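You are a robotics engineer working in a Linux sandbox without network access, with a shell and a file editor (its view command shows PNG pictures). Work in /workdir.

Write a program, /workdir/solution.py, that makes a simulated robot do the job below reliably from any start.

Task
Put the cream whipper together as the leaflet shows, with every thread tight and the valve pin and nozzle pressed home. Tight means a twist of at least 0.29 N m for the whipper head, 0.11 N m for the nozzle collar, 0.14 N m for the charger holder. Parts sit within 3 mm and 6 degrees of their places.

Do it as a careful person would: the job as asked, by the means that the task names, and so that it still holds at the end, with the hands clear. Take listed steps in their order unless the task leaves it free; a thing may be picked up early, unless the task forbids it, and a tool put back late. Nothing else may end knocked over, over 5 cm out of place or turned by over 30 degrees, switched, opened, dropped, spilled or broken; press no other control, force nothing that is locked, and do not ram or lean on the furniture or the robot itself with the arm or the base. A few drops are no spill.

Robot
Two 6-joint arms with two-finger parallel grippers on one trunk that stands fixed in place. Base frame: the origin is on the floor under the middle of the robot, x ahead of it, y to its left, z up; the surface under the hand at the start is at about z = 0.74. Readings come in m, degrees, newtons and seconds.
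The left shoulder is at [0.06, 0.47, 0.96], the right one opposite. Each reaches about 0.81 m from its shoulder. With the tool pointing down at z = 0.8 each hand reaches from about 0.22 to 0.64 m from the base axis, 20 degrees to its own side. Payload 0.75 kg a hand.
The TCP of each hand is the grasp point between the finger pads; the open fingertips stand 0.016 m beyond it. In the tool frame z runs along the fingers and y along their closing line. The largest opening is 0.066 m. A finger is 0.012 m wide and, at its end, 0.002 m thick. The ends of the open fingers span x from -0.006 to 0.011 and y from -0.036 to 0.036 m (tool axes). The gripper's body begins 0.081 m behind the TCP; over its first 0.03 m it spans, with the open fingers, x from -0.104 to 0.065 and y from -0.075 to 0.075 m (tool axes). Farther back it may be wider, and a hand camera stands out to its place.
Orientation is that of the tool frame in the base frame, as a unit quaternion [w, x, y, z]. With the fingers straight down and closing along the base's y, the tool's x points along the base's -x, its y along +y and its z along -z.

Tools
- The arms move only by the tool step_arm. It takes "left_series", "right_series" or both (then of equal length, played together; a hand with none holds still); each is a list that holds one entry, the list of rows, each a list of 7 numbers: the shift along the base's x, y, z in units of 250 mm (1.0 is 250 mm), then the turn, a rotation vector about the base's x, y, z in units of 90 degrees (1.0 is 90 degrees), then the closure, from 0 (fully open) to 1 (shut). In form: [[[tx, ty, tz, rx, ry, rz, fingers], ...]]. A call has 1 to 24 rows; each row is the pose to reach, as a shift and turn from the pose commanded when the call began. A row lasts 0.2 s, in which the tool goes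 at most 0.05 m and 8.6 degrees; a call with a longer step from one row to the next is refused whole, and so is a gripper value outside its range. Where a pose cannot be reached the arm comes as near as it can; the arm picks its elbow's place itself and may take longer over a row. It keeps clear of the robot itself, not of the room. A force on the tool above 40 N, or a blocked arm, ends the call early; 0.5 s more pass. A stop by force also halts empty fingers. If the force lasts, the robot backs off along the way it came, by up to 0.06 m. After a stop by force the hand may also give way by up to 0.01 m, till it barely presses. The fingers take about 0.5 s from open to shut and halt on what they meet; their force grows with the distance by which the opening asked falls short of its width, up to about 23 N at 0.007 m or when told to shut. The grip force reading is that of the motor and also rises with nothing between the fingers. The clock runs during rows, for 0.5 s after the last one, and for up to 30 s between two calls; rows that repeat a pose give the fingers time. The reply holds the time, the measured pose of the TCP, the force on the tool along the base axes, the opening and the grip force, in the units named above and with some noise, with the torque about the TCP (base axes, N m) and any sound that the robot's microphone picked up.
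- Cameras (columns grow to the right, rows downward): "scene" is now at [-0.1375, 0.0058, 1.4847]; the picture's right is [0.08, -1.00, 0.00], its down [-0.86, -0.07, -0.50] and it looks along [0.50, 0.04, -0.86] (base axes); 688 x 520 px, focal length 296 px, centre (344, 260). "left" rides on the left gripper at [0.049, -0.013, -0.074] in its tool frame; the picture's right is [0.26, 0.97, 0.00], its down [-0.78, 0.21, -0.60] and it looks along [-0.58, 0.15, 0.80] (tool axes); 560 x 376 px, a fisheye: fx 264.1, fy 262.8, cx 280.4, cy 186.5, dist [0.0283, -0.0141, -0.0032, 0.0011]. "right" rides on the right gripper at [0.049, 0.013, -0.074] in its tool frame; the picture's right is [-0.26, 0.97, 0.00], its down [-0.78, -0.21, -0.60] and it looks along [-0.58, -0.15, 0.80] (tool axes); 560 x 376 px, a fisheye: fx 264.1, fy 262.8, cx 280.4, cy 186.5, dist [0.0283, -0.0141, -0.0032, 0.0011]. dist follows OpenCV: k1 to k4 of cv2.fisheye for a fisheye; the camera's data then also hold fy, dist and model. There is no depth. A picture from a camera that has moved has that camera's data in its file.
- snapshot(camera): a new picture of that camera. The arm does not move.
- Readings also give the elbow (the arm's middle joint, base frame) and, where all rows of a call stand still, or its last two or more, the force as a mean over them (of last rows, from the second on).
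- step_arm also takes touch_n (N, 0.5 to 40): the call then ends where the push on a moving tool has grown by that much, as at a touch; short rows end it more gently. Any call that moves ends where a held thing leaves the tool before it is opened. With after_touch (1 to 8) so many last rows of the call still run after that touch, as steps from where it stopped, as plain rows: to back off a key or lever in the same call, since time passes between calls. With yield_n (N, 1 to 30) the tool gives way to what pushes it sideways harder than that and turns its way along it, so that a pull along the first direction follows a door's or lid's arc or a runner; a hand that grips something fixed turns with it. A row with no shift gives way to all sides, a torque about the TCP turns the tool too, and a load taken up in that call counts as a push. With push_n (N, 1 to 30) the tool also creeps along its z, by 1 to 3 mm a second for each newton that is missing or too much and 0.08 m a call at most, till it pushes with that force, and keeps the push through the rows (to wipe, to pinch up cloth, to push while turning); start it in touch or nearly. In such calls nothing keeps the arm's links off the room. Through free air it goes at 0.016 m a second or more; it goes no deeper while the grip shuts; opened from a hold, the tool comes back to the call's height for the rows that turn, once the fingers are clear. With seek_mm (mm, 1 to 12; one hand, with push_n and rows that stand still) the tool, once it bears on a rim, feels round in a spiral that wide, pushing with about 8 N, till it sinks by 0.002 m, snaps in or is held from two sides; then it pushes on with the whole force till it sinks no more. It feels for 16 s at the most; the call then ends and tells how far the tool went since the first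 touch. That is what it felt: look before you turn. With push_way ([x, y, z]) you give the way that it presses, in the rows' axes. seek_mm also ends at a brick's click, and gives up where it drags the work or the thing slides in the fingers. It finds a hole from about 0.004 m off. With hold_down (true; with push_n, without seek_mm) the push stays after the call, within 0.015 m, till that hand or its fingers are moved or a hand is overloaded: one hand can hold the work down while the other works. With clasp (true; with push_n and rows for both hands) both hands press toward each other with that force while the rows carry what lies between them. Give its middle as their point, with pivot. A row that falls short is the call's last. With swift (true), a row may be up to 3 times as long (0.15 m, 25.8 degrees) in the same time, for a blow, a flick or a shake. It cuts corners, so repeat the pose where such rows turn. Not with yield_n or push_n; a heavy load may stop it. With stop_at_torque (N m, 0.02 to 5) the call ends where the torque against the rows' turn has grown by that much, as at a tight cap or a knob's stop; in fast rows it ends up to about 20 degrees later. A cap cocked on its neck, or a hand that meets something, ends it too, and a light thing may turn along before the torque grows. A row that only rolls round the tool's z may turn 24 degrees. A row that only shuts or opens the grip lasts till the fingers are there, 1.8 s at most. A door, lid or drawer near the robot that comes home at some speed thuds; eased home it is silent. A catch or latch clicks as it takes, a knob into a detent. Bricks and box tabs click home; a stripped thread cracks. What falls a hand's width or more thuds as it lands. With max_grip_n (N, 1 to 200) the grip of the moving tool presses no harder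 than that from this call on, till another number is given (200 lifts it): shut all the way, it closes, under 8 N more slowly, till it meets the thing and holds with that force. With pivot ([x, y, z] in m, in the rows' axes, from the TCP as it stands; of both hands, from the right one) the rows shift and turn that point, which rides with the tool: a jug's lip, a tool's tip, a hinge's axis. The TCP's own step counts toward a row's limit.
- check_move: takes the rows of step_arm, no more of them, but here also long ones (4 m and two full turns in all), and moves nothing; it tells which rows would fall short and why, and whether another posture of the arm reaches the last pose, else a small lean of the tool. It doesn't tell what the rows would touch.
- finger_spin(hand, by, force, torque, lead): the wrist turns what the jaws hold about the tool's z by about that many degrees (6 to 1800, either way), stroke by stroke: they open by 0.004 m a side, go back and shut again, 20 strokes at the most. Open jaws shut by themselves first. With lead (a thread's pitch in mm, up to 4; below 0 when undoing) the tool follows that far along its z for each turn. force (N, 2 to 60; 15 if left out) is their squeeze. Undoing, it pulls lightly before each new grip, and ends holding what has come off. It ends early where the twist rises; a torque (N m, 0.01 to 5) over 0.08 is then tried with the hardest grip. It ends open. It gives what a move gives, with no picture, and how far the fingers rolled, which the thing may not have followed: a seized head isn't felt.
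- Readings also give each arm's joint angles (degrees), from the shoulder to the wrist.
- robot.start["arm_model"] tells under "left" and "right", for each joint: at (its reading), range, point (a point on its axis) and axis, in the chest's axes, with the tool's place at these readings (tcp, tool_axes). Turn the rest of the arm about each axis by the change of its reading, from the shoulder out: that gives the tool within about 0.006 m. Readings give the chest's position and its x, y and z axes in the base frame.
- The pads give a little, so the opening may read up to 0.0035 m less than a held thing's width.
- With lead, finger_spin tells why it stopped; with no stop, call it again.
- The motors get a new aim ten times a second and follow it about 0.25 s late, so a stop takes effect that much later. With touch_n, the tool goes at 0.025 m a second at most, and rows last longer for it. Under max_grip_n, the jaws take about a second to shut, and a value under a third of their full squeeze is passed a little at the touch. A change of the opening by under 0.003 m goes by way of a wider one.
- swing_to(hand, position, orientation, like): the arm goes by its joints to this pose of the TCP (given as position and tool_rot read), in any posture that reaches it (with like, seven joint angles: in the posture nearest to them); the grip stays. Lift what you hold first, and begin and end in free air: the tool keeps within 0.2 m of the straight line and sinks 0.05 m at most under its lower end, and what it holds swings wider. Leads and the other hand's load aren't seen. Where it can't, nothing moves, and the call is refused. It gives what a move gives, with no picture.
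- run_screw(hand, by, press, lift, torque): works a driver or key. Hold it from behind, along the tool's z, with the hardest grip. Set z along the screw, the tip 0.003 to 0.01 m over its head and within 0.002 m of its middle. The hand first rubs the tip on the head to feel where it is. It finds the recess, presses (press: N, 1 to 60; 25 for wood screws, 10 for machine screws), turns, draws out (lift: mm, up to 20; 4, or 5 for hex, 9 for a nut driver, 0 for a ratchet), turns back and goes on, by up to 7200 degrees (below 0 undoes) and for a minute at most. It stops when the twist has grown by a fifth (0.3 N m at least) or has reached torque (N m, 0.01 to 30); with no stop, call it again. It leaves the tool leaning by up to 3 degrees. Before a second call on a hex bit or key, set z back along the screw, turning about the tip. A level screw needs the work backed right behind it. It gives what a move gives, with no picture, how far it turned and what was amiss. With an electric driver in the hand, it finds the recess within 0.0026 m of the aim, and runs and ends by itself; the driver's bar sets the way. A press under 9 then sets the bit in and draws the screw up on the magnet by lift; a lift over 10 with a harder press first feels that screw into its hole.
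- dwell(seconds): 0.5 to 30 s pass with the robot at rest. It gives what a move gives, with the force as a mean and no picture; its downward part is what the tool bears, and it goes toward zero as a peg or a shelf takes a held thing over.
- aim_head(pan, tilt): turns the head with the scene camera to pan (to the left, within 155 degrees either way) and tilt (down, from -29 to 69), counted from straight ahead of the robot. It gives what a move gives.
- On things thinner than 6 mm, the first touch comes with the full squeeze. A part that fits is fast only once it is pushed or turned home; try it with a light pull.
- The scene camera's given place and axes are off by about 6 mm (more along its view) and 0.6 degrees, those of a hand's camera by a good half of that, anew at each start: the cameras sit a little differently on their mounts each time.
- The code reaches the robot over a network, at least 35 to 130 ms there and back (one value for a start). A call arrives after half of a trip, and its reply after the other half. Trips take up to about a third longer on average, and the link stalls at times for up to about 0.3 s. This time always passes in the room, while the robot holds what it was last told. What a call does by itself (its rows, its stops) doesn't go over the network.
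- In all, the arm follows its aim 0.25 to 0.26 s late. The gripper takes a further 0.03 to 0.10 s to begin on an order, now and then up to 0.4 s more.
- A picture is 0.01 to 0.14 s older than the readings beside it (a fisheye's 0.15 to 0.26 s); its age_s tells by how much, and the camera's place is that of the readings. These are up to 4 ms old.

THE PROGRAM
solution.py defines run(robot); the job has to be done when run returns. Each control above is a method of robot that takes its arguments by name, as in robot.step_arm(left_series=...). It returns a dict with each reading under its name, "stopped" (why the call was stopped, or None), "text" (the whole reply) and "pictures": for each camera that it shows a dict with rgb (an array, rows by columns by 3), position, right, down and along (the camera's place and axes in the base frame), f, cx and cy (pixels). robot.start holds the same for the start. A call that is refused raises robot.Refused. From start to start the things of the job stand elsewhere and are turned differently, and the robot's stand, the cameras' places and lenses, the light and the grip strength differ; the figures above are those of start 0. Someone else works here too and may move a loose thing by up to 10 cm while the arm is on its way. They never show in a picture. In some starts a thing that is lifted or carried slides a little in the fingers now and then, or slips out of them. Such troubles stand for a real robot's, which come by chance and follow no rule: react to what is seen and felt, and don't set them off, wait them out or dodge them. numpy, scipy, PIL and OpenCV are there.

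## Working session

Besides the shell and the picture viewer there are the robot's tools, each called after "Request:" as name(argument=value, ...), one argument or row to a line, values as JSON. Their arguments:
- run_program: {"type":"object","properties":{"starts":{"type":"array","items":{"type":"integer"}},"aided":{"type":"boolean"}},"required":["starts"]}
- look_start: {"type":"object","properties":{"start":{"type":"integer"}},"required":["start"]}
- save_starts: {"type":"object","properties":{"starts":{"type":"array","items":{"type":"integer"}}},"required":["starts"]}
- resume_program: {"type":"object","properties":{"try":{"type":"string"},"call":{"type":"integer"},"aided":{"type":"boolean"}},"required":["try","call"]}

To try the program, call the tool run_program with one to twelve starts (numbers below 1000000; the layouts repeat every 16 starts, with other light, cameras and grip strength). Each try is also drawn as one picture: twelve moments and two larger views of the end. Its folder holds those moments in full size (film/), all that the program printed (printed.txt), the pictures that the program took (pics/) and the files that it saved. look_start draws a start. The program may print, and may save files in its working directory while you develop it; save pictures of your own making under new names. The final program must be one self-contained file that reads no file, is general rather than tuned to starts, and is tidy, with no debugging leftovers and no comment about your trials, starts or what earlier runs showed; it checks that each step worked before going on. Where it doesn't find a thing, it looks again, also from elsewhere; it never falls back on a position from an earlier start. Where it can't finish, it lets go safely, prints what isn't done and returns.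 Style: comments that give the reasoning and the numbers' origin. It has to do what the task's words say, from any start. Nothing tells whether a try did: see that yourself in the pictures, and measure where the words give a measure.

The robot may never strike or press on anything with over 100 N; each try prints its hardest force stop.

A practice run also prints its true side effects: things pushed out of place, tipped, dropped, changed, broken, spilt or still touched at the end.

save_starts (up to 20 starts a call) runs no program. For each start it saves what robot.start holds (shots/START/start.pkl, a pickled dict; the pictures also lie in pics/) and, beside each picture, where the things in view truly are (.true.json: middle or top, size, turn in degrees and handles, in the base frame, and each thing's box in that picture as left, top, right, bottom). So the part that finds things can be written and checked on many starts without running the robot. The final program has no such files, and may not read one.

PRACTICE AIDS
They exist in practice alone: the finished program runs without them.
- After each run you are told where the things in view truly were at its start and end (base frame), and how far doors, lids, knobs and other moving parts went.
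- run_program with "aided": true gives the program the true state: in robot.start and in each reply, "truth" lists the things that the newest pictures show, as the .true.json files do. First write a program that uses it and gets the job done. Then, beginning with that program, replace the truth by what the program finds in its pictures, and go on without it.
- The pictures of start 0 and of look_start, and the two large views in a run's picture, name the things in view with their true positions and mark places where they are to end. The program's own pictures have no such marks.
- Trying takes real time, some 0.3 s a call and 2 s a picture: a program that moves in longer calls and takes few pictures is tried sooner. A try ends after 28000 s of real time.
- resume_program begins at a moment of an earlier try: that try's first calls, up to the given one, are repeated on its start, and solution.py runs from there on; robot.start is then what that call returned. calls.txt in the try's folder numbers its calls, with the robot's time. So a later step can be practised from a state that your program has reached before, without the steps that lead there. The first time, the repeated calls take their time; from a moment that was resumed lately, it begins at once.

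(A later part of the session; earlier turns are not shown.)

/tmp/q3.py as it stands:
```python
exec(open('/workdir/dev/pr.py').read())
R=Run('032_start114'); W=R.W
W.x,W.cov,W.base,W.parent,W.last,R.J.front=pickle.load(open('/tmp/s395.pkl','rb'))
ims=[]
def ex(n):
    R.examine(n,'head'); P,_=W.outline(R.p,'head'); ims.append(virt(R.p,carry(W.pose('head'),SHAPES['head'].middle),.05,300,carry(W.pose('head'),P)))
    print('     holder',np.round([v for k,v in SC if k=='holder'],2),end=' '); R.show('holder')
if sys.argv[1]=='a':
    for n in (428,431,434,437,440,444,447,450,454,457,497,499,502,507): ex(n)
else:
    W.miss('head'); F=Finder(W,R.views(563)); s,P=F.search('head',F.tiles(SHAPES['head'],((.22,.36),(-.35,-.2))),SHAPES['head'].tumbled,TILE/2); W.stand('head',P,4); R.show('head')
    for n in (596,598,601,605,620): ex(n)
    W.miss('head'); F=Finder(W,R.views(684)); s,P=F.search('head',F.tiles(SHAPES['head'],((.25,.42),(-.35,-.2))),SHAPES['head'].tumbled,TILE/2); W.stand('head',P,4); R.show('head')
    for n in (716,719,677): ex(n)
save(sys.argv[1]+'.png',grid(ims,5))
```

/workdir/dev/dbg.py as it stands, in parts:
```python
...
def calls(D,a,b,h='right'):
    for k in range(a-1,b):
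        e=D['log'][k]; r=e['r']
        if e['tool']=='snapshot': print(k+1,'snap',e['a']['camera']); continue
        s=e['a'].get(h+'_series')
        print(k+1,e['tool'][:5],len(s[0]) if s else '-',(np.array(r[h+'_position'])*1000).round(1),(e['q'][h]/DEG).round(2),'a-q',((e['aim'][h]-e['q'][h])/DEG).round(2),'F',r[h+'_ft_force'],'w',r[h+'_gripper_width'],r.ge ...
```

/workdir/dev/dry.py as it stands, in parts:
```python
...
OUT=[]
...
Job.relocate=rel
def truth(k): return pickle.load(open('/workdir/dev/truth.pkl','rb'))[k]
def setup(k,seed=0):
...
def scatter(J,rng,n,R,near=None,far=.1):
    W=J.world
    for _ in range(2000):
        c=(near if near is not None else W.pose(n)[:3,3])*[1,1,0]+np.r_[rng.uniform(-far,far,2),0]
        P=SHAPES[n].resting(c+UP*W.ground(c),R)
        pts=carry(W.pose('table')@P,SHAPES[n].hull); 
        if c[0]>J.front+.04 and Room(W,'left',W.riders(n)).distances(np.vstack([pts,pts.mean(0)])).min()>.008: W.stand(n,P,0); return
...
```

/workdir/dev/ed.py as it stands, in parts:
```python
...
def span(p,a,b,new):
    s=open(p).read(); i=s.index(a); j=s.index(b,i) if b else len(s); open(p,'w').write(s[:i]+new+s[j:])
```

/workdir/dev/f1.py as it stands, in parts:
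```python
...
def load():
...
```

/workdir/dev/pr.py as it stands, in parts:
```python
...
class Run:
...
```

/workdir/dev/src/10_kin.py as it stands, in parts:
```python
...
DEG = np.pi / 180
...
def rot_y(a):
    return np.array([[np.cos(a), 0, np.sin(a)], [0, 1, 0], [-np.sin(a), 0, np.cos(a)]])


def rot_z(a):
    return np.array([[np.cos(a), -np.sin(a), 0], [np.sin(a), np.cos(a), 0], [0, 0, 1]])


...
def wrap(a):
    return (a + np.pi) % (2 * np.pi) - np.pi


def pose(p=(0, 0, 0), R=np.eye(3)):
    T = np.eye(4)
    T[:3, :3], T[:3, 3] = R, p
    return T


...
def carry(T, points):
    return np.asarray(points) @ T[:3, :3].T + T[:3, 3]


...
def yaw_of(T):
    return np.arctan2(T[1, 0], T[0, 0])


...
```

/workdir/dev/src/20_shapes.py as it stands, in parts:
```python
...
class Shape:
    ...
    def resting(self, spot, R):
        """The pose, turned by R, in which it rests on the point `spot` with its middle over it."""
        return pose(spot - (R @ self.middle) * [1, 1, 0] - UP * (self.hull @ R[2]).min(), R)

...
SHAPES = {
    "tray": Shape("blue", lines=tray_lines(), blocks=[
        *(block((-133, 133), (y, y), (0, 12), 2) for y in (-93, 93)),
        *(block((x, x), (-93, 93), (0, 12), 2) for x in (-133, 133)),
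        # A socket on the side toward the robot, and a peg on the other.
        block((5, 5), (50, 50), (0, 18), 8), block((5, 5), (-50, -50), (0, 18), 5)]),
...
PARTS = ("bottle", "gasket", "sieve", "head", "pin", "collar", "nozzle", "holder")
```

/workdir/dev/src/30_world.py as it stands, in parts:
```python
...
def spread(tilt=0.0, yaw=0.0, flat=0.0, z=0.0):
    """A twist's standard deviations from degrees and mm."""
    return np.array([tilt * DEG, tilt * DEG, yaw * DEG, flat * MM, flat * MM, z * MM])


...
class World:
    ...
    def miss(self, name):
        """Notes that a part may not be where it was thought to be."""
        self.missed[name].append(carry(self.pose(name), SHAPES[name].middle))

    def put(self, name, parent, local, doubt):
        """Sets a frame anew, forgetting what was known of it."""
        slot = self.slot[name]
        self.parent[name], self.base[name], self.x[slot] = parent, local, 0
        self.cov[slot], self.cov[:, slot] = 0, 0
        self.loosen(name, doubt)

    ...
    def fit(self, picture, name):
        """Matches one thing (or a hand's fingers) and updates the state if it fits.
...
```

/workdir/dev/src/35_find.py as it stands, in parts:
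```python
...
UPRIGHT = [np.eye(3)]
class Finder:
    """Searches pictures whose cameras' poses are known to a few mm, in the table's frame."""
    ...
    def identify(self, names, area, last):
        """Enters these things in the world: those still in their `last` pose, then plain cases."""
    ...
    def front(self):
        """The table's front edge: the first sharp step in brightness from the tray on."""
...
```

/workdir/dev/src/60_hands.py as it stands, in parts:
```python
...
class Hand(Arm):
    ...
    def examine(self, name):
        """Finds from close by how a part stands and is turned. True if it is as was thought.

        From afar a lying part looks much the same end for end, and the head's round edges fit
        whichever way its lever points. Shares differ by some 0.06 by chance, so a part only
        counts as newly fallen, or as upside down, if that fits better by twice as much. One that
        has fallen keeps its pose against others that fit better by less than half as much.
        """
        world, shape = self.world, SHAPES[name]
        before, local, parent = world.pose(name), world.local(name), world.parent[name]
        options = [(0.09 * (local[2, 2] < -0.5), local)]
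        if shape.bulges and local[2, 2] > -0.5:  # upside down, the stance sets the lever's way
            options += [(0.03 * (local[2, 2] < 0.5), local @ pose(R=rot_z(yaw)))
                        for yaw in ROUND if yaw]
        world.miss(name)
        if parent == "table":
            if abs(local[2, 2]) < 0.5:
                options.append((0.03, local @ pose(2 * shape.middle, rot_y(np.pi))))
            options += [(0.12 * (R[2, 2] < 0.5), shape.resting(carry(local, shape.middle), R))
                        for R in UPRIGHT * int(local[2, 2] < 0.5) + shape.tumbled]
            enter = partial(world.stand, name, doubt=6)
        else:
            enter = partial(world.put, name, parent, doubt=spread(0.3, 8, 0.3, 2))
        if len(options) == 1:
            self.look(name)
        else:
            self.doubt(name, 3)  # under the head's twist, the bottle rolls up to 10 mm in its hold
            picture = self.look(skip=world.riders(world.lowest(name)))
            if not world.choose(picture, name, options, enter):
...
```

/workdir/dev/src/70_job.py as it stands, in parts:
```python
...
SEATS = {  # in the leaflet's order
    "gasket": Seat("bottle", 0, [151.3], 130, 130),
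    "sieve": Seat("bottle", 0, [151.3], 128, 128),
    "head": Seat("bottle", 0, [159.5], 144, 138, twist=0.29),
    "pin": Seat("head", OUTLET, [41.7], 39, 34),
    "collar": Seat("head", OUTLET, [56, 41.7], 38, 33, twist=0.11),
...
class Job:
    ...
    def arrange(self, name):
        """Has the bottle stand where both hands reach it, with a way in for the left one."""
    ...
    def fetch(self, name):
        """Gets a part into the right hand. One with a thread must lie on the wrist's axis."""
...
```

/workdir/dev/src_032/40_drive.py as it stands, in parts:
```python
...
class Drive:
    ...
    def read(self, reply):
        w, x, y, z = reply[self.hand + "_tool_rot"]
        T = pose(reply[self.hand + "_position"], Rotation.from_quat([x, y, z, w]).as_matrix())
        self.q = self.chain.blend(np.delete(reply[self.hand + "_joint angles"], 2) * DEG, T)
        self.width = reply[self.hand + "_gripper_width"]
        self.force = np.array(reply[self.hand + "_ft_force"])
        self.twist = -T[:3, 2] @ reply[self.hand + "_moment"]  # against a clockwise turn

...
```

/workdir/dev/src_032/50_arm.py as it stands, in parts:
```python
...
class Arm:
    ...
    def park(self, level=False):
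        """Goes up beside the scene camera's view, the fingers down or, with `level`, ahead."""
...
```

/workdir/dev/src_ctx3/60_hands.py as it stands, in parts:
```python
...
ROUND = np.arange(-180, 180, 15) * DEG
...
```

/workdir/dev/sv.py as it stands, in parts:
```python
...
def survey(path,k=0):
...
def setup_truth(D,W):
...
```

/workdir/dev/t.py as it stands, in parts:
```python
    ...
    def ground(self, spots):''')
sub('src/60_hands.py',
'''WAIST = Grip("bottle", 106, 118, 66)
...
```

View /workdir/pics/b.png

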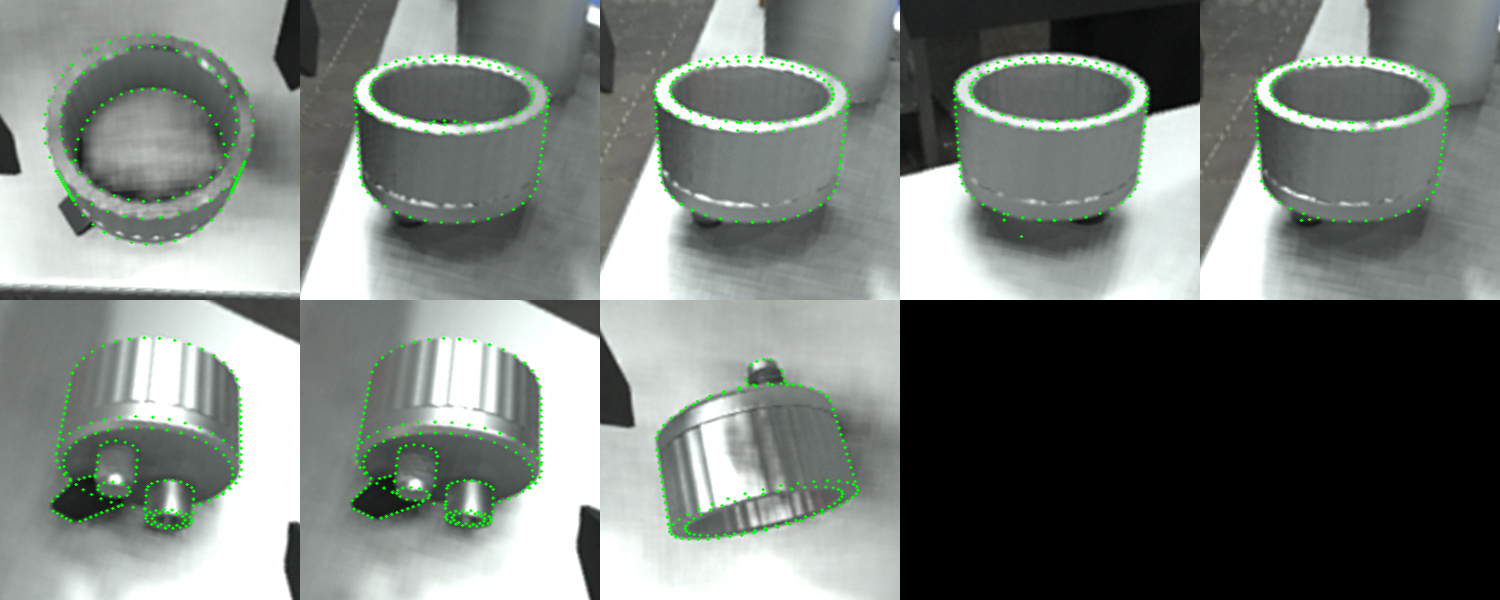

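```bash
cd /workdir/dev; export OMP_NUM_THREADS=1 OPENBLAS_NUM_THREADS=1; cat > /tmp/ed5.py <<'E'
from ed import *
span('src/60_hands.py','        counts as newly fallen','            enter = partial(world.stand','''        counts as newly fallen, or as upside down, if that fits better by twice as much. On a
        fallen head the lever is often hidden, so its way is only changed for a better fit.
        """
        world, shape = self.world, SHAPES[name]
        before, local, parent = world.pose(name), world.local(name), world.parent[name]
        fallen, inverted = int(local[2, 2] < 0.5), int(local[2, 2] < -0.5)
        options = [(0.12 * inverted, local)]
        if shape.bulges and not inverted:  # upside down, the stance sets the lever's way
            options += [(0.03 * fallen, local @ pose(R=rot_z(yaw))) for yaw in ROUND if yaw]
        world.miss(name)
        if parent == "table":
            if fallen and not inverted:
                options.append((0.03, local @ pose(2 * shape.middle, rot_y(np.pi))))
            options += [((0.12 + 0.07 * inverted) * (R[2, 2] < 0.5),
                         shape.resting(carry(local, shape.middle), R))
                        for R in UPRIGHT * fallen + shape.tumbled]
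''')
E
PYTHONPATH=. python3 /tmp/ed5.py
python3 /tmp/q3.py a > /tmp/o1 2>&1 & python3 /tmp/q3.py b > /tmp/o2 2>&1; wait; cat /tmp/o1 /tmp/o2 | grep -v holder; cat /tmp/ex1.py; cat s7.py
```

```text
examine 428 True [0.74 0.73 0.67 0.67] hea [ 375 -249  757] ax[ 0.5 -0.1 -0.9]
examine 431 True [0.71 0.67 0.67 0.64] hea [ 374 -248  761] ax[ 0.5 -0.1 -0.9]
examine 434 True [0.71 0.7  0.69 0.57] hea [ 374 -249  761] ax[ 0.5 -0.1 -0.9]
examine 437 True [0.78 0.77 0.74 0.61] hea [ 374 -250  762] ax[ 0.5 -0.1 -0.9]
examine 440 True [0.77 0.77 0.76 0.59] hea [ 374 -250  761] ax[ 0.5 -0.1 -0.9]
examine 444 True [0.72 0.7  0.67 0.6 ] hea [ 375 -247  761] ax[ 0.5 -0.1 -0.9]
examine 447 True [0.76 0.75 0.73 0.6 ] hea [ 374 -250  761] ax[ 0.5 -0.1 -0.9]
examine 450 True [0.72 0.71 0.7  0.56] hea [ 374 -248  761] ax[ 0.5 -0.1 -0.9]
examine 454 True [0.76 0.69 0.68 0.6 ] hea [ 374 -249  761] ax[ 0.5 -0.1 -0.9]
examine 457 True [0.73 0.7  0.7  0.61] hea [ 374 -251  760] ax[ 0.5 -0.1 -0.9]
examine 497 True [0.77 0.74 0.68 0.66] hea [ 375 -249  759] ax[ 0.5 -0.1 -0.9]
examine 499 False [0.81 0.73 0.71 0.6 ] hea [ 375 -250  761] ax[ 0.5 -0.1 -0.9]
examine 502 False [0.72 0.68 0.62 0.52] hea [ 372 -251  759] ax[ 0.5 -0.1 -0.9]
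examine 507 True [0.73 0.68 0.66 0.52] hea [ 374 -247  761] ax[ 0.5 -0.1 -0.8]
   search head 72 0.4
hea [ 295 -252  761] ax[-0.1  0.  -1. ]
examine 596 True [0.77 0.75 0.73 0.72] hea [ 296 -255  760] ax[-0.1 -0.  -1. ]
examine 598 False [0.8  0.75 0.75 0.75] hea [ 296 -256  760] ax[-0. -0. -1.]
examine 601 True [0.8  0.79 0.78 0.77] hea [ 296 -256  761] ax[-0. -0. -1.]
examine 605 True [0.75 0.74 0.74 0.74] hea [ 295 -255  761] ax[-0. -0. -1.]
examine 620 True [0.77 0.77 0.77 0.77] hea [ 296 -255  760] ax[-0. -0. -1.]
   search head 72 0.31
hea [ 350 -272  769] ax[ 0.9  0.5 -0. ]
examine 716 True [0.76 0.65 0.64 0.63] hea [ 349 -273  768] ax[0.9 0.5 0. ]
examine 719 True [0.78 0.67 0.65 0.65] hea [ 349 -273  768] ax[0.9 0.5 0. ]
examine 677 True [0.75 0.75 0.71 0.71] hea [ 349 -274  768] ax[ 0.9  0.5 -0. ]
exec(open('/workdir/dev/dbg.py').read().replace("dev/src/","dev/src/"))
import types
if sys.argv[1]=='old':
    for f in sorted(glob.glob('/workdir/dev/src_031/*.py')): exec(compile(open(f).read(),f,'exec'))
rng=np.random.default_rng(1)
for run,ns in (('013_start3',[3,30,60]),('014_start3',[4,33,61,91]),('015_start3',[7,51,92])):
    D=load('/workdir/runs/'+run); D.setdefault('extra',{})
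    if 'pictures' not in D['start'] or 'left' not in D['start']['pictures'] or 'arm_model' not in D['start']: D['start']=pickle.load(open('/workdir/shots/3/start.pkl','rb'))
    for n in ns:
        out=[]; ref=None
        for dy,dp in ((0,0),(20,0),(20,9),(0,9),(40,5)):
            _,J,W,p=at(run,n+1,D); J.right.snapshot=lambda:p
            a=rng.uniform(0,6.28); W.base['bottle']=pose(dp*MM*np.r_[np.cos(a),np.sin(a),0])@W.base['bottle']; W.base['head']=W.base['head']@pose(R=rot_z(dy*DEG))
            try:
                J.right.examine('head'); P=W.pose('head')
                if ref is None: ref=P; t=[t for f in D['log'][:n+1] for t in f['r'].get('truth') or [] if t['name']=='whipper head'][-1]; out.append('true dy %.0f h %.1f'%((yaw_of(P)/DEG-t['yaw']+180)%360-180,J.height('head')*1000-(t['foot_top_z'][0]-.74)*1000))
                else: out.append('%.1fmm %.0f'%(np.linalg.norm(P[:3,3]-ref[:3,3])*1000,wrap(yaw_of(P)-yaw_of(ref))/DEG))
            except Trouble: out.append('TROUBLE')
        print(run,n,' | '.join(out),flush=True)
exec(open('sv.py').read())
for s in sys.argv[1:]:
    D,S,W,pics,shs=resurvey('../runs/023_start%s'%s); TP=setup_truth(D,W); F=Finder(W,pics); t0=time.time()
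    F0=Finder(W,pics[:1]); L=F0.leaflet(); t1=time.time()
    try: F.identify(PARTS,((S['front']+.01,S['front']+.48),(-.62,.52)),{})
    except Trouble as e: print(e)
    o=[]
    for n in PARTS:
        if n in W.parent:
            P=W.local(n); m=SHAPES[n].middle
            o.append('%s %d%s'%(n[:3],np.linalg.norm(carry(P,m)-carry(TP[n],m))*1000,' a%d'%(np.arccos(np.clip(P[:3,2]@TP[n][:3,2],-1,1))/DEG) if P[2,2]<.9 or TP[n][2,2]<.9 else ' y%d'%(wrap(yaw_of(P)-yaw_of(TP[n]))/DEG) if n=='head' else ''))
    print(s,' | '.join(o),'leaf',((L-W.local('leaflet'))[:2,3]*1000).round(),'%.1f %.1fs'%(t1-t0,time.time()-t1),flush=True)
import resource; print('maxrss MB',resource.getrusage(0).ru_maxrss//1024)
```

```bash
cd /workdir/dev; export OMP_NUM_THREADS=1 OPENBLAS_NUM_THREADS=1; cat > s8.py <<'E'
exec(open('sv.py').read())
SCO=[]
_se=Finder.search
def _s(s,n,*a): r=_se(s,n,*a); SCO.append((n,r[0])); return r
Finder.search=_s
for s in sys.argv[1:]:
    D,S,W,pics=survey('../runs/'+s); TP=setup_truth(D,W); F=Finder(W,pics); t1=time.time(); SCO.clear(); front=Finder(W,pics[:1]).front()
    try: F.identify(PARTS,((front-.013,front+.467),(-.6,.5)),{})
    except Trouble as e: print(e)
    o=[]
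    for n in PARTS:
        if n in W.parent:
            P=W.local(n); m=SHAPES[n].middle
            o.append('%s %d%s %s'%(n[:3],np.linalg.norm(carry(P,m)-carry(TP[n],m))*1000,' a%d'%(np.arccos(np.clip(P[:3,2]@TP[n][:3,2],-1,1))/DEG) if P[2,2]<.9 or TP[n][2,2]<.9 else ' y%d'%(wrap(yaw_of(P)-yaw_of(TP[n]))/DEG) if n=='head' else '','/'.join('%.2f'%v for k,v in SCO if k==n)))
    print(s[9:],' | '.join(o),'%.0fs'%(time.time()-t1),flush=True)
E
(python3 s8.py $(ls ../runs | grep ^030_) > /tmp/o1 2>&1 &  python3 s8.py $(ls ../runs | grep ^031_) > /tmp/o2 2>&1; wait); cat /tmp/o1 /tmp/o2
```

```text
Traceback (most recent call last):
  File "/workdir/dev/s8.py", line 7, in <module>
    D,S,W,pics=survey('../runs/'+s); TP=setup_truth(D,W); F=Finder(W,pics); t1=time.time(); SCO.clear(); front=Finder(W,pics[:1]).front()
               ~~~~~~^^^^^^^^^^^^^^
  File "<string>", line 7, in survey
  File "<string>", line 33, in gen
KeyError: 'pictures'
Traceback (most recent call last):
  File "/workdir/dev/s8.py", line 7, in <module>
    D,S,W,pics=survey('../runs/'+s); TP=setup_truth(D,W); F=Finder(W,pics); t1=time.time(); SCO.clear(); front=Finder(W,pics[:1]).front()
               ~~~~~~^^^^^^^^^^^^^^
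  File "<string>", line 7, in survey
  File "<string>", line 33, in gen
KeyError: 'pictures'
```

```bash
cd /workdir; ls -la runs/*/pics.bin | awk '{print $5,$9}'; ls runs/030_start80 runs/023_start16 2>/dev/null; ls runs | grep ^023 | tr '\n' ' '; df -h . | tail -1; ls runs/031_start95/pics | head
```

```text
runs/023_start16:
log.pkl
notes.txt
printed.txt
solution.py

runs/030_start80:
calls.txt
film.png
log.pkl
notes.txt
printed.txt
solution.py
023_start16 023_start17 023_start18 023_start19 023_start20 023_start22 023_start24 023_start25 023_start27 023_start28 023_start30 023_start31 /dev/vda        252G  3.1G   79G   4% /ls: cannot access 'runs/*/pics.bin': No such file or directory
ls: cannot access 'runs/031_start95/pics': No such file or directory
```

```bash
cd /workdir/dev; export OMP_NUM_THREADS=1 OPENBLAS_NUM_THREADS=1; du -sh /workdir /workdir/runs; ls ../shots | tr '\n' ' '; sed -i "s|D,S,W,pics=survey('../runs/'+s)|D,S,W,pics,_=resurvey('../runs/'+s)|" s8.py
cat > s9.py <<'E'
exec(open('/workdir/dev/pr.py').read())
VERB=False; SCO=[]
_se=Finder.search
def _s2(s,n,*a): r=_se(s,n,*a); SCO.append((n,r[0])); return r
Finder.search=_s2
for r in sys.argv[1:]:
    R=Run(r); SCO.clear(); t0=time.time(); R.survey(5); print(r,' '.join('%s %.2f'%(k[:3],v) for k,v in SCO),'%.0fs'%(time.time()-t0))
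    T={}
    for f in glob.glob('/workdir/shots/%s/pics/*.true.json'%r.split('start')[1]):
        d=json.load(open(f)); d=d if isinstance(d,list) else d.get('things',d)
        for t in d: T[t['name']]=t
    print('   ',' '.join('%s %d t%d/%d'%(n[:3],1000*np.linalg.norm(carry(R.W.pose(n),SHAPES[n].middle)-T[NAMES[n]]['centre']),np.arccos(R.W.pose(n)[2,2].clip(-1,1))/DEG,T[NAMES[n]]['tilt']) for n in PARTS if n in R.W.parent and NAMES[n] in T),flush=True)
E
(python3 s8.py $(ls ../runs | grep ^023_) > /tmp/o1 2>&1 & ) ; sleep 1
```

```text
1.7G	/workdir
0 1 10 106 11 111 112 114 12 13 14 15 2 3 4 5 6 7 8 9 
```

Request:
save_starts(
  starts=[94,104,105,107,108,109,110,113],
)

```text
shots/94: start.pkl, pics/000_scene.true.json, pics/000_right.true.json, pics/000_left.true.json
shots/104: start.pkl, pics/000_scene.true.json, pics/000_right.true.json, pics/000_left.true.json
shots/105: start.pkl, pics/000_scene.true.json, pics/000_right.true.json, pics/000_left.true.json
shots/107: start.pkl, pics/000_scene.true.json, pics/000_right.true.json, pics/000_left.true.json
shots/108: start.pkl, pics/000_scene.true.json, pics/000_right.true.json, pics/000_left.true.json
shots/109: start.pkl, pics/000_scene.true.json, pics/000_right.true.json, pics/000_left.true.json
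shots/110: start.pkl, pics/000_scene.true.json, pics/000_right.true.json, pics/000_left.true.json
shots/113: start.pkl, pics/000_scene.true.json, pics/000_right.true.json, pics/000_left.true.json
```

```bash
cd /workdir/dev; export OMP_NUM_THREADS=1 OPENBLAS_NUM_THREADS=1; timeout 560 python3 s9.py $(ls ../runs | grep ^032_) > /tmp/o2 2>&1; cat /tmp/o1 /tmp/o2
```

```text
16 bot 1 0.39 | gas 1 0.60 | sie 1 0.55 | hea 1 y1 0.44 | pin 1 a4 0.24/0.34 | col 0 0.49 | noz 0 0.54 | hol 1 0.54 10s
17 bot 1 0.45 | gas 0 0.70 | sie 0 0.56 | hea 0 y-2 0.51 | pin 2 0.49 | col 1 0.53 | noz 0 0.50 | hol 0 0.74 9s
18 bot 1 0.49 | gas 1 0.57 | sie 0 0.60 | hea 0 y-2 0.52 | pin 0 0.50 | col 1 0.45 | noz 1 0.42 | hol 1 0.52 11s
19 bot 1 0.44 | gas 1 0.64 | sie 0 0.61 | hea 1 y-2 0.49 | pin 3 0.45 | col 1 0.55 | noz 1 0.58 | hol 1 0.62 10s
20 bot 3 0.42 | gas 2 0.62 | sie 1 0.52 | hea 2 y-4 0.51 | pin 1 0.52 | col 2 0.43 | noz 1 0.54 | hol 3 0.52 10s
22 bot 1 0.41 | gas 0 0.66 | sie 0 0.59 | hea 0 y4 0.49 | pin 0 0.42 | col 1 0.49 | noz 0 0.54 | hol 1 0.63 10s
24 bot 3 0.43 | gas 0 0.69 | sie 1 0.50 | hea 1 y-2 0.47 | pin 3 0.38/0.38 | col 3 0.45 | noz 2 0.44 | hol 1 0.56 9s
25 bot 0 0.38 | gas 2 0.61 | sie 1 0.61 | hea 1 y0 0.48 | pin 1 0.49 | col 3 0.43 | noz 2 0.51 | hol 1 0.50 12s
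27 bot 1 0.46 | gas 0 0.70 | sie 1 0.46 | hea 1 y3 0.48 | pin 1 a0 0.24/0.41 | col 0 0.47 | noz 1 0.48 | hol 0 0.58 12s
28 bot 1 0.49 | gas 0 0.73 | sie 1 0.62 | hea 1 y0 0.51 | pin 0 0.39 | col 0 0.35/0.35 | noz 0 0.43 | hol 2 0.40 26s
30 bot 1 0.42 | gas 0 0.72 | sie 0 0.57 | hea 0 y-2 0.50 | pin 1 0.40 | col 1 0.39 | noz 1 0.54 | hol 2 0.56 9s
31 bot 1 0.47 | gas 1 0.74 | sie 1 0.54 | hea 0 y1 0.54 | pin 0 0.48 | col 0 0.47 | noz 1 0.52 | hol 1 0.64 12s
032_start104 bot 0.47 gas 0.64 col 0.46 noz 0.47 pin 0.51 hea 0.47 sie 0.45 hol 0.57 21s
    bot 3 t0/0 gas 5 t0/0 sie 5 t0/0 hea 5 t0/0 pin 4 t0/0 col 4 t0/0 noz 4 t0/0 hol 6 t0/0
032_start105 bot 0.43 gas 0.65 col 0.34 noz 0.43 pin 0.46 hea 0.48 sie 0.57 hol 0.52 col 0.34 31s
    bot 8 t0/0 gas 8 t0/0 sie 9 t0/0 hea 6 t0/0 pin 8 t0/0 col 5 t0/0 noz 5 t0/0 hol 5 t0/0
032_start106 bot 0.43 gas 0.66 col 0.36 noz 0.53 pin 0.50 hea 0.51 sie 0.60 hol 0.48 col 0.36 31s
    bot 7 t0/0 gas 6 t0/0 sie 5 t0/0 hea 4 t0/0 pin 7 t0/0 col 6 t0/0 noz 7 t0/0 hol 5 t0/0
032_start107 bot 0.43 gas 0.66 col 0.43 noz 0.54 pin 0.25 hea 0.53 sie 0.43 hol 0.55 pin 0.36 21s
    bot 8 t0/0 gas 7 t0/0 sie 10 t0/0 hea 10 t0/0 pin 8 t90/90 col 13 t0/0 noz 7 t0/0 hol 10 t0/0
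032_start108 bot 0.47 gas 0.71 col 0.42 noz 0.46 pin 0.40 hea 0.53 sie 0.55 hol 0.46 16s
    bot 4 t0/0 gas 6 t0/0 sie 5 t0/0 hea 7 t0/0 pin 3 t0/0 col 4 t0/0 noz 2 t0/0 hol 4 t0/0
032_start109 bot 0.45 gas 0.58 col 0.47 noz 0.49 pin 0.46 hea 0.46 sie 0.54 hol 0.60 14s
    bot 8 t0/0 gas 6 t0/0 sie 7 t0/0 hea 11 t0/0 pin 8 t0/0 col 8 t0/0 noz 9 t0/0 hol 6 t0/0
032_start110 bot 0.43 gas 0.69 col 0.43 noz 0.45 pin 0.42 hea 0.50 sie 0.55 hol 0.55 19s
    bot 2 t0/0 gas 5 t0/0 sie 6 t0/0 hea 3 t0/0 pin 1 t0/0 col 4 t0/0 noz 3 t0/0 hol 3 t0/0
032_start111 bot 0.41 gas 0.64 col 0.36 noz 0.44 pin 0.44 hea 0.47 sie 0.60 hol 0.67 col 0.36 28s
    bot 6 t0/0 gas 5 t0/0 sie 6 t0/0 hea 7 t0/0 pin 7 t0/0 col 7 t0/0 noz 6 t0/0 hol 6 t0/0
032_start112 bot 0.38 gas 0.63 col 0.39 noz 0.54 pin 0.25 hea 0.47 sie 0.51 hol 0.56 pin 0.35 18s
    bot 9 t0/0 gas 10 t0/0 sie 12 t0/0 hea 8 t0/0 pin 10 t90/90 col 9 t0/0 noz 8 t0/0 hol 11 t0/0
032_start113 bot 0.41 gas 0.59 col 0.54 noz 0.47 pin 0.48 hea 0.51 sie 0.60 hol 0.60 17s
    bot 13 t0/0 gas 12 t0/0 sie 9 t0/0 hea 11 t0/0 pin 12 t0/0 col 10 t0/0 noz 12 t0/0 hol 12 t0/0
032_start114 bot 0.42 gas 0.73 col 0.46 noz 0.48 pin 0.51 hea 0.50 sie 0.56 hol 0.55 18s
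    bot 4 t0/0 gas 1 t0/0 sie 3 t0/0 hea 2 t0/0 pin 2 t0/0 col 2 t0/0 noz 4 t0/0 hol 4 t0/0
032_start94 bot 0.39 gas 0.71 col 0.38 noz 0.44 pin 0.39 hea 0.50 sie 0.54 hol 0.58 16s
    bot 2 t0/0 gas 5 t0/0 sie 5 t0/0 hea 5 t0/0 pin 3 t0/0 col 4 t0/0 noz 4 t0/0 hol 5 t0/0
```

```bash
cd /workdir; cat runs/029_start69/printed.txt; grep -v "look\|search" runs/029_start69/notes.txt | grep -n "TROUBLE\|=====\|relocate\|bottle\|STOP\|HEARD" | cut -c1-230 | head -70; grep -h "lifted" -B3 runs/03[01]_*/notes.txt | grep -A3 "take.*bottle" | head -5;  grep -c "relocate bottle" runs/03[01]_*/notes.txt | tr '\n' ' '
```

```text
gasket: the bottle is not where it was
gasket: neither hand can move the bottle
gasket: neither hand can move the bottle
gasket: neither hand can move the bottle
gasket: neither hand can move the bottle
gasket: neither hand can move the bottle
Not done: gasket, sieve, head, pin, collar, nozzle, holder
4:31 29s 3m    bottle est[ 444 -116  814] t0 true[ 438 -112  816] t0 y180
12:31 29s 3m ===== gasket
13:31 29s 3m relocate bottle
14:31 30s 3m take right bottle [30.  0.]
15:33 31s 3m   choose True [0.94] bottle est[ 442 -116  814] t0 true[ 438 -112  816] t0 y180
19:53 34s 4m   choose True [0.91] bottle est[290 -50 813] t0 true[286 -48 816] t0 y-165
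20:54 34s 4m relocated True bottle est[290 -50 813] t0 true[286 -48 816] t0 y-165
21:54 34s 4m relocate gasket
28:79 54s 6m relocated True gasket est[377  50 746] t0 true[372  55 748] t0 y-67
41:165 195s 13m    bottle est[ 267 -116  772] t90 true[ 263 -111  773] t90 y149
49:165 195s 13m ===== gasket
50:165 195s 13m relocate bottle
51:165 195s 13m relocated False bottle est[ 267 -116  772] t90 true[ 263 -111  773] t90 y149
52:165 196s 13m relocate gasket
59:187 207s 15m relocated True gasket est[ 435 -109  743] t0 true[ 433 -103  744] t0 y37
60:187 207s 15m relocate bottle
61:187 207s 15m relocated False bottle est[ 267 -116  772] t89 true[ 263 -111  773] t90 y149
62:187 207s 15m relocate collar
69:208 211s 16m relocated True collar est[ 367 -180  758] t0 true[ 365 -176  760] t0 y161
70:208 211s 16m relocate bottle
71:208 211s 16m relocated False bottle est[ 267 -116  772] t89 true[ 263 -111  773] t90 y149
72:208 211s 16m TROUBLE neither hand can move the bottle @ mount arrange shift
76:241 218s 17m    bottle est[ 267 -116  772] t90 true[ 263 -111  773] t90 y149
84:241 218s 17m ===== gasket
85:241 218s 17m relocate bottle
86:241 218s 17m relocated False bottle est[ 267 -116  772] t90 true[ 263 -111  773] t90 y149
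87:241 218s 17m TROUBLE neither hand can move the bottle @ mount arrange shift
91:274 225s 18m    bottle est[ 264 -113  772] t89 true[ 263 -111  773] t90 y149
99:274 225s 18m ===== gasket
100:274 225s 18m relocate bottle
101:274 225s 18m relocated False bottle est[ 264 -113  772] t89 true[ 263 -111  773] t90 y149
102:274 225s 18m TROUBLE neither hand can move the bottle @ mount arrange shift
106:307 232s 20m    bottle est[ 267 -116  772] t89 true[ 263 -111  773] t90 y149
114:307 232s 20m ===== gasket
115:307 232s 20m relocate bottle
116:307 232s 20m relocated False bottle est[ 267 -116  772] t89 true[ 263 -111  773] t90 y149
117:307 232s 20m TROUBLE neither hand can move the bottle @ mount arrange shift
121:340 238s 21m    bottle est[ 267 -116  772] t89 true[ 263 -111  773] t90 y149
129:340 238s 21m ===== gasket
130:340 238s 21m relocate bottle
131:340 239s 21m relocated False bottle est[ 267 -116  772] t89 true[ 263 -111  773] t90 y149
132:340 239s 21m TROUBLE neither hand can move the bottle @ mount arrange shift
runs/030_start76/notes.txt:1 runs/030_start77/notes.txt:0 runs/030_start79/notes.txt:1 runs/030_start80/notes.txt:1 runs/030_start81/notes.txt:0 runs/030_start82/notes.txt:1 runs/030_start84/notes.txt:1 runs/030_start85/notes.txt:1 runs/030_start86/notes.txt:0 runs/030_start88/notes.txt:1 runs/030_start89/notes.txt:1 runs/030_start91/notes.txt:1 runs/031_start100/notes.txt:1 runs/031_start101/notes.txt:1 runs/031_start102/notes.txt:0 runs/031_start103/notes.txt:1 runs/031_start92/notes.txt:1 runs/031_start93/notes.txt:0 runs/031_start94/notes.txt:1 runs/031_start95/notes.txt:1 runs/031_start96/notes.txt:1 runs/031_start97/notes.txt:0 runs/031_start98/notes.txt:1 runs/031_start99/notes.txt:0 
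```

```bash
cd /workdir; for f in runs/0{28,29,30,31}_*/notes.txt; do grep -H "TROUBLE" $f | sed 's/runs.//; s/.notes.txt//' | cut -c1-190 | awk '{k=$0; sub(/^[^ ]* [^ ]* [^ ]* /,"",k); if(k!=p) print $1,k; p=k}' | head -4; done
```

```text
028_start48:272 TROUBLE the head is not in the grip @ mount fetch shift relocate lift feel
028_start48:580 TROUBLE the collar is not where it was @ mount fetch shift relocate take examine
028_start50:41 TROUBLE the right arm was stopped: stopped in row 11 (right hand): the held thing left the tool; the commanded pose is now the measured one @ arrange relocate set_down 
028_start50:75 TROUBLE not found: bottle @ survey identify
028_start53:554 TROUBLE the fingers do not get round the nozzle @ mount fetch shift relocate take
028_start53:603 TROUBLE the nozzle is not in the grip @ fetch shift relocate take shut feel
028_start54:324 TROUBLE the head is not home @ _run_code mount
028_start54:501 TROUBLE the collar is not where it was @ mount fetch shift relocate set_down put_down examine
028_start55:52 TROUBLE the gasket is not where it was @ mount fetch shift relocate take examine
028_start55:415 TROUBLE the pin is not in the grip @ fetch shift relocate take shut feel
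028_start55:503 TROUBLE neither hand can move the pin @ mount fetch shift
028_start56:55 TROUBLE the gasket is not where it was @ mount fetch shift relocate take examine
028_start56:410 TROUBLE the head is not where it was @ mount insert look
028_start56:571 TROUBLE the right hand cannot get at the pin @ mount fetch
028_start56:615 TROUBLE the head is not where it was @ mount insert look
028_start57:421 TROUBLE the pin is not home @ _run_code mount
028_start58:410 TROUBLE the collar is not where it was @ fetch shift relocate take look
028_start58:448 TROUBLE the collar is not where it was @ mount fetch shift relocate take examine
028_start59:375 TROUBLE the pin is not where it was @ mount fetch shift relocate take examine
029_start60:108 TROUBLE the sieve is not where it was @ mount fetch take examine
029_start60:389 TROUBLE the pin is not where it was @ mount examine look
029_start60:426 TROUBLE the pin is not where it was @ mount retake take examine look
029_start61:389 TROUBLE the pin is not home @ _run_code mount
029_start61:432 TROUBLE the pin is not in the grip @ mount retake take shut feel
029_start61:470 TROUBLE the pin is not where it was @ mount retake take examine look
029_start63:377 TROUBLE the pin is not where it was @ mount fetch take examine
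029_start69:115 TROUBLE the bottle is not where it was @ mount insert look
029_start69:208 TROUBLE neither hand can move the bottle @ mount arrange shift
029_start73:355 TROUBLE the pin is not where it was @ mount fetch take examine
029_start75:212 TROUBLE the right arm was stopped: stopped in row 16 (right hand): the held thing left the tool; the commanded pose is now the measured one @ mount insert bring trav
029_start75:246 TROUBLE neither hand can move the head @ mount fetch shift
030_start80:340 TROUBLE the pin is not where it was @ mount fetch shift relocate take examine
030_start80:745 TROUBLE the holder is not in the grip @ mount screw regrip rewind shut feel
030_start81:303 TROUBLE no free way for the left arm @ mount screw withdraw park travel
030_start82:285 TROUBLE no free way for the left arm @ mount screw withdraw park travel
030_start82:688 TROUBLE the nozzle is not where it was @ mount fetch take examine
030_start84:100 TROUBLE the gasket is not where it was @ mount fetch shift relocate set_down put_down examine
030_start84:219 TROUBLE the head is not in the grip @ mount fetch lift feel
030_start85:488 TROUBLE neither hand can move the nozzle @ mount fetch shift
030_start88:56 TROUBLE the gasket is not where it was @ mount fetch shift relocate take examine
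030_start89:539 TROUBLE the nozzle is not where it was @ mount fetch take examine
031_start103:81 TROUBLE the gasket is not where it was @ mount fetch take look
031_start92:327 TROUBLE the head is not where it was @ mount examine look
031_start92:366 TROUBLE the head is not where it was @ mount retake take examine look
031_start93:356 TROUBLE the head is not where it was @ mount examine look
031_start94:366 TROUBLE the collar is not where it was @ mount fetch take examine
031_start94:400 TROUBLE not found: collar @ survey identify
```

```bash
cd /workdir/dev; export OMP_NUM_THREADS=1 OPENBLAS_NUM_THREADS=1; cat > dry2.py <<'E'
__name__='x'; exec(open('/workdir/dev/dry.py').read())
who=sys.argv[1]
for seed in range(int(sys.argv[2]),int(sys.argv[3])):
    k=seed%16; J,rng=setup(k,seed+1); W=J.world; J.left.park(); J.right.park(); OUT.clear(); t0=time.time()
    try:
        if who!='bottle':
            J.arrange('gasket')
            for n in SEATS:
                if n==who: break
                W.put(n,SEATS[n].base,pose([SEATS[n].aside,0,SEATS[n].home]),spread())
    except Trouble: continue
    OUT.clear(); S=SHAPES[who]; T=S.tumbled; R=T[rng.integers(24) if rng.random()<.5 else rng.integers(min(len(T),48))]
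    if abs(R[2,2])<.1: R=R@rot_z(rng.uniform(0,6.28))
    scatter(J,rng,who,R,W.pose('bottle')[:3,3],.12 if who=='bottle' else .2); P=W.pose(who); tag='%s ax %s front %.2f'%((carry(P,S.middle)[:2]*1000).round(),P[:3,2].round(1),J.front)
    try: J.arrange('gasket') if who=='bottle' else J.fetch(who); r='ok'
    except Trouble as e: r='FAIL %s'%e
    print(seed,tag,r,' '.join(OUT),'%.0fs'%(time.time()-t0),flush=True)
E
(timeout 280 python3 dry2.py bottle 0 32 > /tmp/o1 2>&1 & timeout 280 python3 dry2.py head 0 32 > /tmp/o2 2>&1; wait); cat /tmp/o1; echo; cat /tmp/o2
```

```text
0 [480. -64.] ax [-0.7 -0.7  0. ] front 0.25 ok h39/20 botL h162/30 bot 2s
1 [ 282. -228.] ax [0.3 1.  0. ] front 0.23 ok h255/35 bot 4s
2 [ 409. -344.] ax [0.7 0.7 0. ] front 0.27 ok h73/22 botL h192/23 bot 9s
3 [ 328. -141.] ax [-1.   0.3  0. ] front 0.22 ok h41/21 botL h154/42 bot 2s
4 [ 463. -240.] ax [0.5 0.9 0. ] front 0.22 ok h40/14 botL h151/32 bot 1s
5 [ 448. -189.] ax [-0.7  0.7  0. ] front 0.25 ok h312/49 bot 3s
6 [ 334. -165.] ax [-1.   0.3  0. ] front 0.26 ok h26/5 botL h154/20 bot 1s
7 [ 303. -158.] ax [-1.  -0.3  0. ] front 0.25 ok h25/9 botL h153/43 bot 3s
8 [ 314. -148.] ax [-0.7  0.7  0. ] front 0.26 ok h25/17 botL h153/29 bot 2s
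9 [ 437. -166.] ax [ 0.9 -0.5  0. ] front 0.24 ok h25/3 botL h256/43 bot 3s
10 [388. -87.] ax [ 1.  -0.3  0. ] front 0.25 ok h25/9 botL h153/30 bot 1s
11 [ 410. -131.] ax [0.7 0.7 0. ] front 0.27 ok h29/14 botL h155/24 bot 1s
12 [ 415. -203.] ax [-0.5  0.9  0. ] front 0.24 ok h266/48 bot 1s
13 [ 383. -150.] ax [-1.  -0.3  0. ] front 0.25 ok h39/11 botL h154/27 bot 1s
14 [334. -92.] ax [-0.3 -1.   0. ] front 0.23 ok h25/11 botL h195/29 bot 3s
15 [ 471. -264.] ax [0.9 0.5 0. ] front 0.22 ok h25/12 botL h153/32 bot 1s
16 [ 527. -177.] ax [ 0.5 -0.9  0. ] front 0.25 ok h25/11 botL h153/28 bot 2s
17 [ 276. -102.] ax [-1. -0.  0.] front 0.23 FAIL neither hand can move the bottle  0s
18 [ 525. -319.] ax [ 0.7 -0.7  0. ] front 0.27 ok h41/34 botL h190/23 bot 2s
19 [ 284. -309.] ax [-0.9  0.5  0. ] front 0.22 ok h39/35 botL h152/42 bot 2s
20 [ 429. -196.] ax [-1.   0.3  0. ] front 0.22 ok h43/19 botL h160/23 bot 1s
21 [ 446. -194.] ax [-0.7  0.7  0. ] front 0.25 ok h258/38 bot 2s
22 [ 404. -179.] ax [-1.   0.3  0. ] front 0.26 ok h25/8 botL h155/40 bot 2s
23 [ 411. -235.] ax [1.  0.3 0. ] front 0.25 ok h26/8 botL h187/23 bot 2s
24 [ 436. -277.] ax [-0.3 -1.   0. ] front 0.26 ok h151/32 bot 1s
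25 [343. -15.] ax [ 0.9 -0.5  0. ] front 0.24 ok h42/18 botL h254/44 bot 3s
26 [ 498. -179.] ax [1.  0.3 0. ] front 0.25 ok h27/11 botL h154/28 bot 1s
27 [ 447. -173.] ax [-0.7 -0.7  0. ] front 0.27 ok h25/5 botL h157/29 bot 2s
28 [367. -85.] ax [-0.5 -0.9  0. ] front 0.24 ok h39/10 botL h245/41 bot 3s
29 [ 338. -135.] ax [-0.9  0.5  0. ] front 0.25 ok h25/5 botL h157/30 bot 1s
30 [414. -22.] ax [-1. -0.  0.] front 0.23 ok h41/26 botL h157/20 bot 2s
31 [ 469. -175.] ax [-0.9 -0.5  0. ] front 0.22 ok h26/4 botL h144/24 bot 2s

0 [405. -42.] ax [ 0. -1.  0.] front 0.25 ok h43/8 heaL h40/9 hea h25/5 hea 4s
1 [ 344. -201.] ax [0.3 1.  0. ] front 0.23 ok h25/4 bot h39/8 heaL h122/32 hea 5s
2 [ 399. -202.] ax [0.7 0.7 0. ] front 0.27 FAIL neither hand can move the head h25/7 noz h26/5 hol h25/3 noz h25/3 hol 5s
3 [ 501. -140.] ax [-1.   0.3  0. ] front 0.22 ok h137/34 hea 3s
4 [ 269. -202.] ax [ 0.   0.1 -1. ] front 0.22 ok h26/8 bot h47/13 heaL h44/16 hea 8s
5 [ 382. -172.] ax [-0.7  0.7  0. ] front 0.25 FAIL the right hand cannot get at the head h25/4 heaL h25/4 heaL h25/4 heaL h25/2 heaL h25/2 heaL h25/2 heaL h25/2 heaL h25/1 heaL h25/1 heaL h25/1 heaL 9s
6 [ 483. -176.] ax [-1.   0.3  0. ] front 0.26 ok h25/4 heaL h36/15 hea 1s
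7 [ 314. -363.] ax [-1.  -0.3  0. ] front 0.25 FAIL the right hand cannot get at the head h25/5 heaL h25/2 heaL h25/1 heaL h25/1 heaL h25/1 heaL h25/1 heaL h25/5 heaL h25/1 heaL h25/1 heaL h25/1 heaL 7s
8 [ 357. -314.] ax [-0.7  0.7  0. ] front 0.26 ok h37/8 heaL h40/5 hea 2s
9 [473. -35.] ax [-0.5  0.9  0. ] front 0.24 ok h189/47 heaL h38/24 hea 3s
10 [360. -45.] ax [-1.   0.3  0. ] front 0.25 FAIL the right hand cannot get at the head h111/29 heaL h25/6 heaL h25/4 heaL h25/5 heaL h25/4 heaL h25/1 heaL h25/1 heaL h25/1 heaL h25/1 heaL h25/1 heaL 11s
11 [ 403. -249.] ax [ 0.1  0.  -1. ] front 0.27 ok h52/15 heaL h40/4 hea 2s
12 [ 375. -228.] ax [ 0.4 -0.2 -0.9] front 0.24 ok h251/50 heaL h38/6 hea 3s
13 [ 442. -232.] ax [-1.  -0.3  0. ] front 0.25 ok h25/2 heaL h40/10 hea 1s
14 [ 407. -398.] ax [-0.3 -1.   0. ] front 0.23 ok h40/7 hea 1s
15 [ 537. -109.] ax [ 0.1 -0.  -1. ] front 0.22 ok h51/14 heaL h86/27 hea 3s
16 [ 483. -230.] ax [0.5 0.9 0. ] front 0.25 FAIL the right hand cannot get at the head h37/10 heaL h25/2 heaL h25/2 heaL h25/1 heaL h25/1 heaL h25/1 heaL h25/4 heaL h25/1 heaL h25/1 heaL h25/4 heaL 8s
17 [ 421. -147.] ax [-1. -0.  0.] front 0.23 FAIL the right hand cannot get at the head h25/7 noz h25/3 noz h25/3 bot h40/6 heaL h25/1 heaL h25/1 heaL h25/3 heaL h25/4 heaL h25/1 heaL h25/1 heaL 6s
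18 [438. -45.] ax [0. 1. 0.] front 0.27 ok h74/21 hea 5s
19 [ 266. -387.] ax [-0.9  0.5  0. ] front 0.22 FAIL the right hand cannot get at the head h25/6 heaL h25/0 heaL h25/0 heaL h25/1 heaL h25/0 heaL h25/0 heaL h25/0 heaL h25/1 heaL h25/2 heaL h25/2 heaL 7s
20 [509. -61.] ax [-1.   0.3  0. ] front 0.22 FAIL neither hand can move the head h25/5 hol h25/3 hol 3s
21 [ 332. -197.] ax [-0.7  0.7  0. ] front 0.25 FAIL the right hand cannot get at the head h25/5 heaL h25/2 heaL h25/2 heaL h25/2 heaL h25/1 heaL h25/1 heaL h25/1 heaL h25/1 heaL h25/1 heaL h25/5 heaL 8s
22 [433.  -6.] ax [-0.2  0.4 -0.9] front 0.26 ok h46/12 heaL h40/15 hea 2s
23 [ 454. -164.] ax [1.  0.3 0. ] front 0.25 ok h26/3 heaL h33/31 hea 3s
24 [ 450. -319.] ax [ 0.9 -0.5  0. ] front 0.26 ok h40/7 hea 1s
25 [467.  43.] ax [ 0.9 -0.5  0. ] front 0.24 FAIL the right hand cannot get at the head h25/6 heaL h264/64 heaL h26/5 heaL h39/4 heaL h26/4 heaL h25/0 heaL h25/4 heaL h25/3 heaL h25/0 heaL h25/0 heaL 11s
26 [336.  15.] ax [-0.  -0.1 -1. ] front 0.25 ok h123/38 heaL h40/4 hea 3s
27 [ 530. -362.] ax [ 0.3 -1.   0. ] front 0.27 ok h39/4 hea 1s
28 [363.  27.] ax [ 0.5 -0.9  0. ] front 0.24 ok h30/4 heaL h325/78 hea 4s
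29 [340.  90.] ax [-0.9  0.5  0. ] front 0.25 ok h26/2 heaL h138/34 hea h192/49 hea 5s
30 [ 474. -164.] ax [-1.  -0.3  0. ] front 0.23 ok h40/5 heaL h29/13 hea 2s
31 [ 308. -340.] ax [-0.9 -0.5  0. ] front 0.22 ok h25/4 heaL h39/5 hea 2s
```

```bash
cd /workdir/dev; export OMP_NUM_THREADS=1 OPENBLAS_NUM_THREADS=1; cat > /tmp/w.py <<'E'
exec(open('/workdir/dev/dbg.py').read())
import re
print(pickle.load(open('/workdir/dev/truth.pkl','rb'))[0]['bottle'])
res={}
for f in sorted(glob.glob('/workdir/runs/03[01]_*/notes.txt')+glob.glob('/workdir/runs/029_*/notes.txt')):
    D=pickle.load(open(f.replace('notes.txt','log.pkl'),'rb')); who=None
    for l in open(f):
        w=l.split()
        if len(w)>5 and w[3]=='take': who=(w[4],w[5])
        if len(w)>3 and w[3]=='lifted':
            n=int(w[0]); res.setdefault(who[1],[]).append(D['log'][n-2]['r'][who[0]+'_ft_force'][2])
for k,v in res.items(): print(k,len(v),np.mean(v).round(2),(np.std(v)/len(v)**.5).round(2))
E
python3 /tmp/w.py; grep -h -A12 " hold$" ../runs/03[01]_*/notes.txt | grep -c "look l"; grep -h " held w" ../runs/03[01]_*/notes.txt | awk '{print $6}' | sort | uniq -c | tr '\n' ' '
```

```text
{'name': 'whipper bottle', 'centre': [0.48, -0.129, 0.816], 'size': [0.066, 0.066, 0.152], 'yaw': 88.0, 'tilt': 0, 'foot_top_z': [0.74, 0.892], 'box': [390, 173, 419, 221]}
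bottle 28 -7.25 0.15
gasket 78 -4.41 0.08
sieve 63 -4.34 0.08
head 63 -5.63 0.06
pin 54 -4.29 0.08
collar 53 -4.25 0.09
nozzle 42 -4.24 0.08
holder 55 -4.51 0.1
150
      1 64.1       4 64.3       7 64.4      18 64.5       9 64.6       9 64.7      10 64.8       6 64.9       6 65.0       1 65.1       2 65.2       1 65.3       1 65.5 
```

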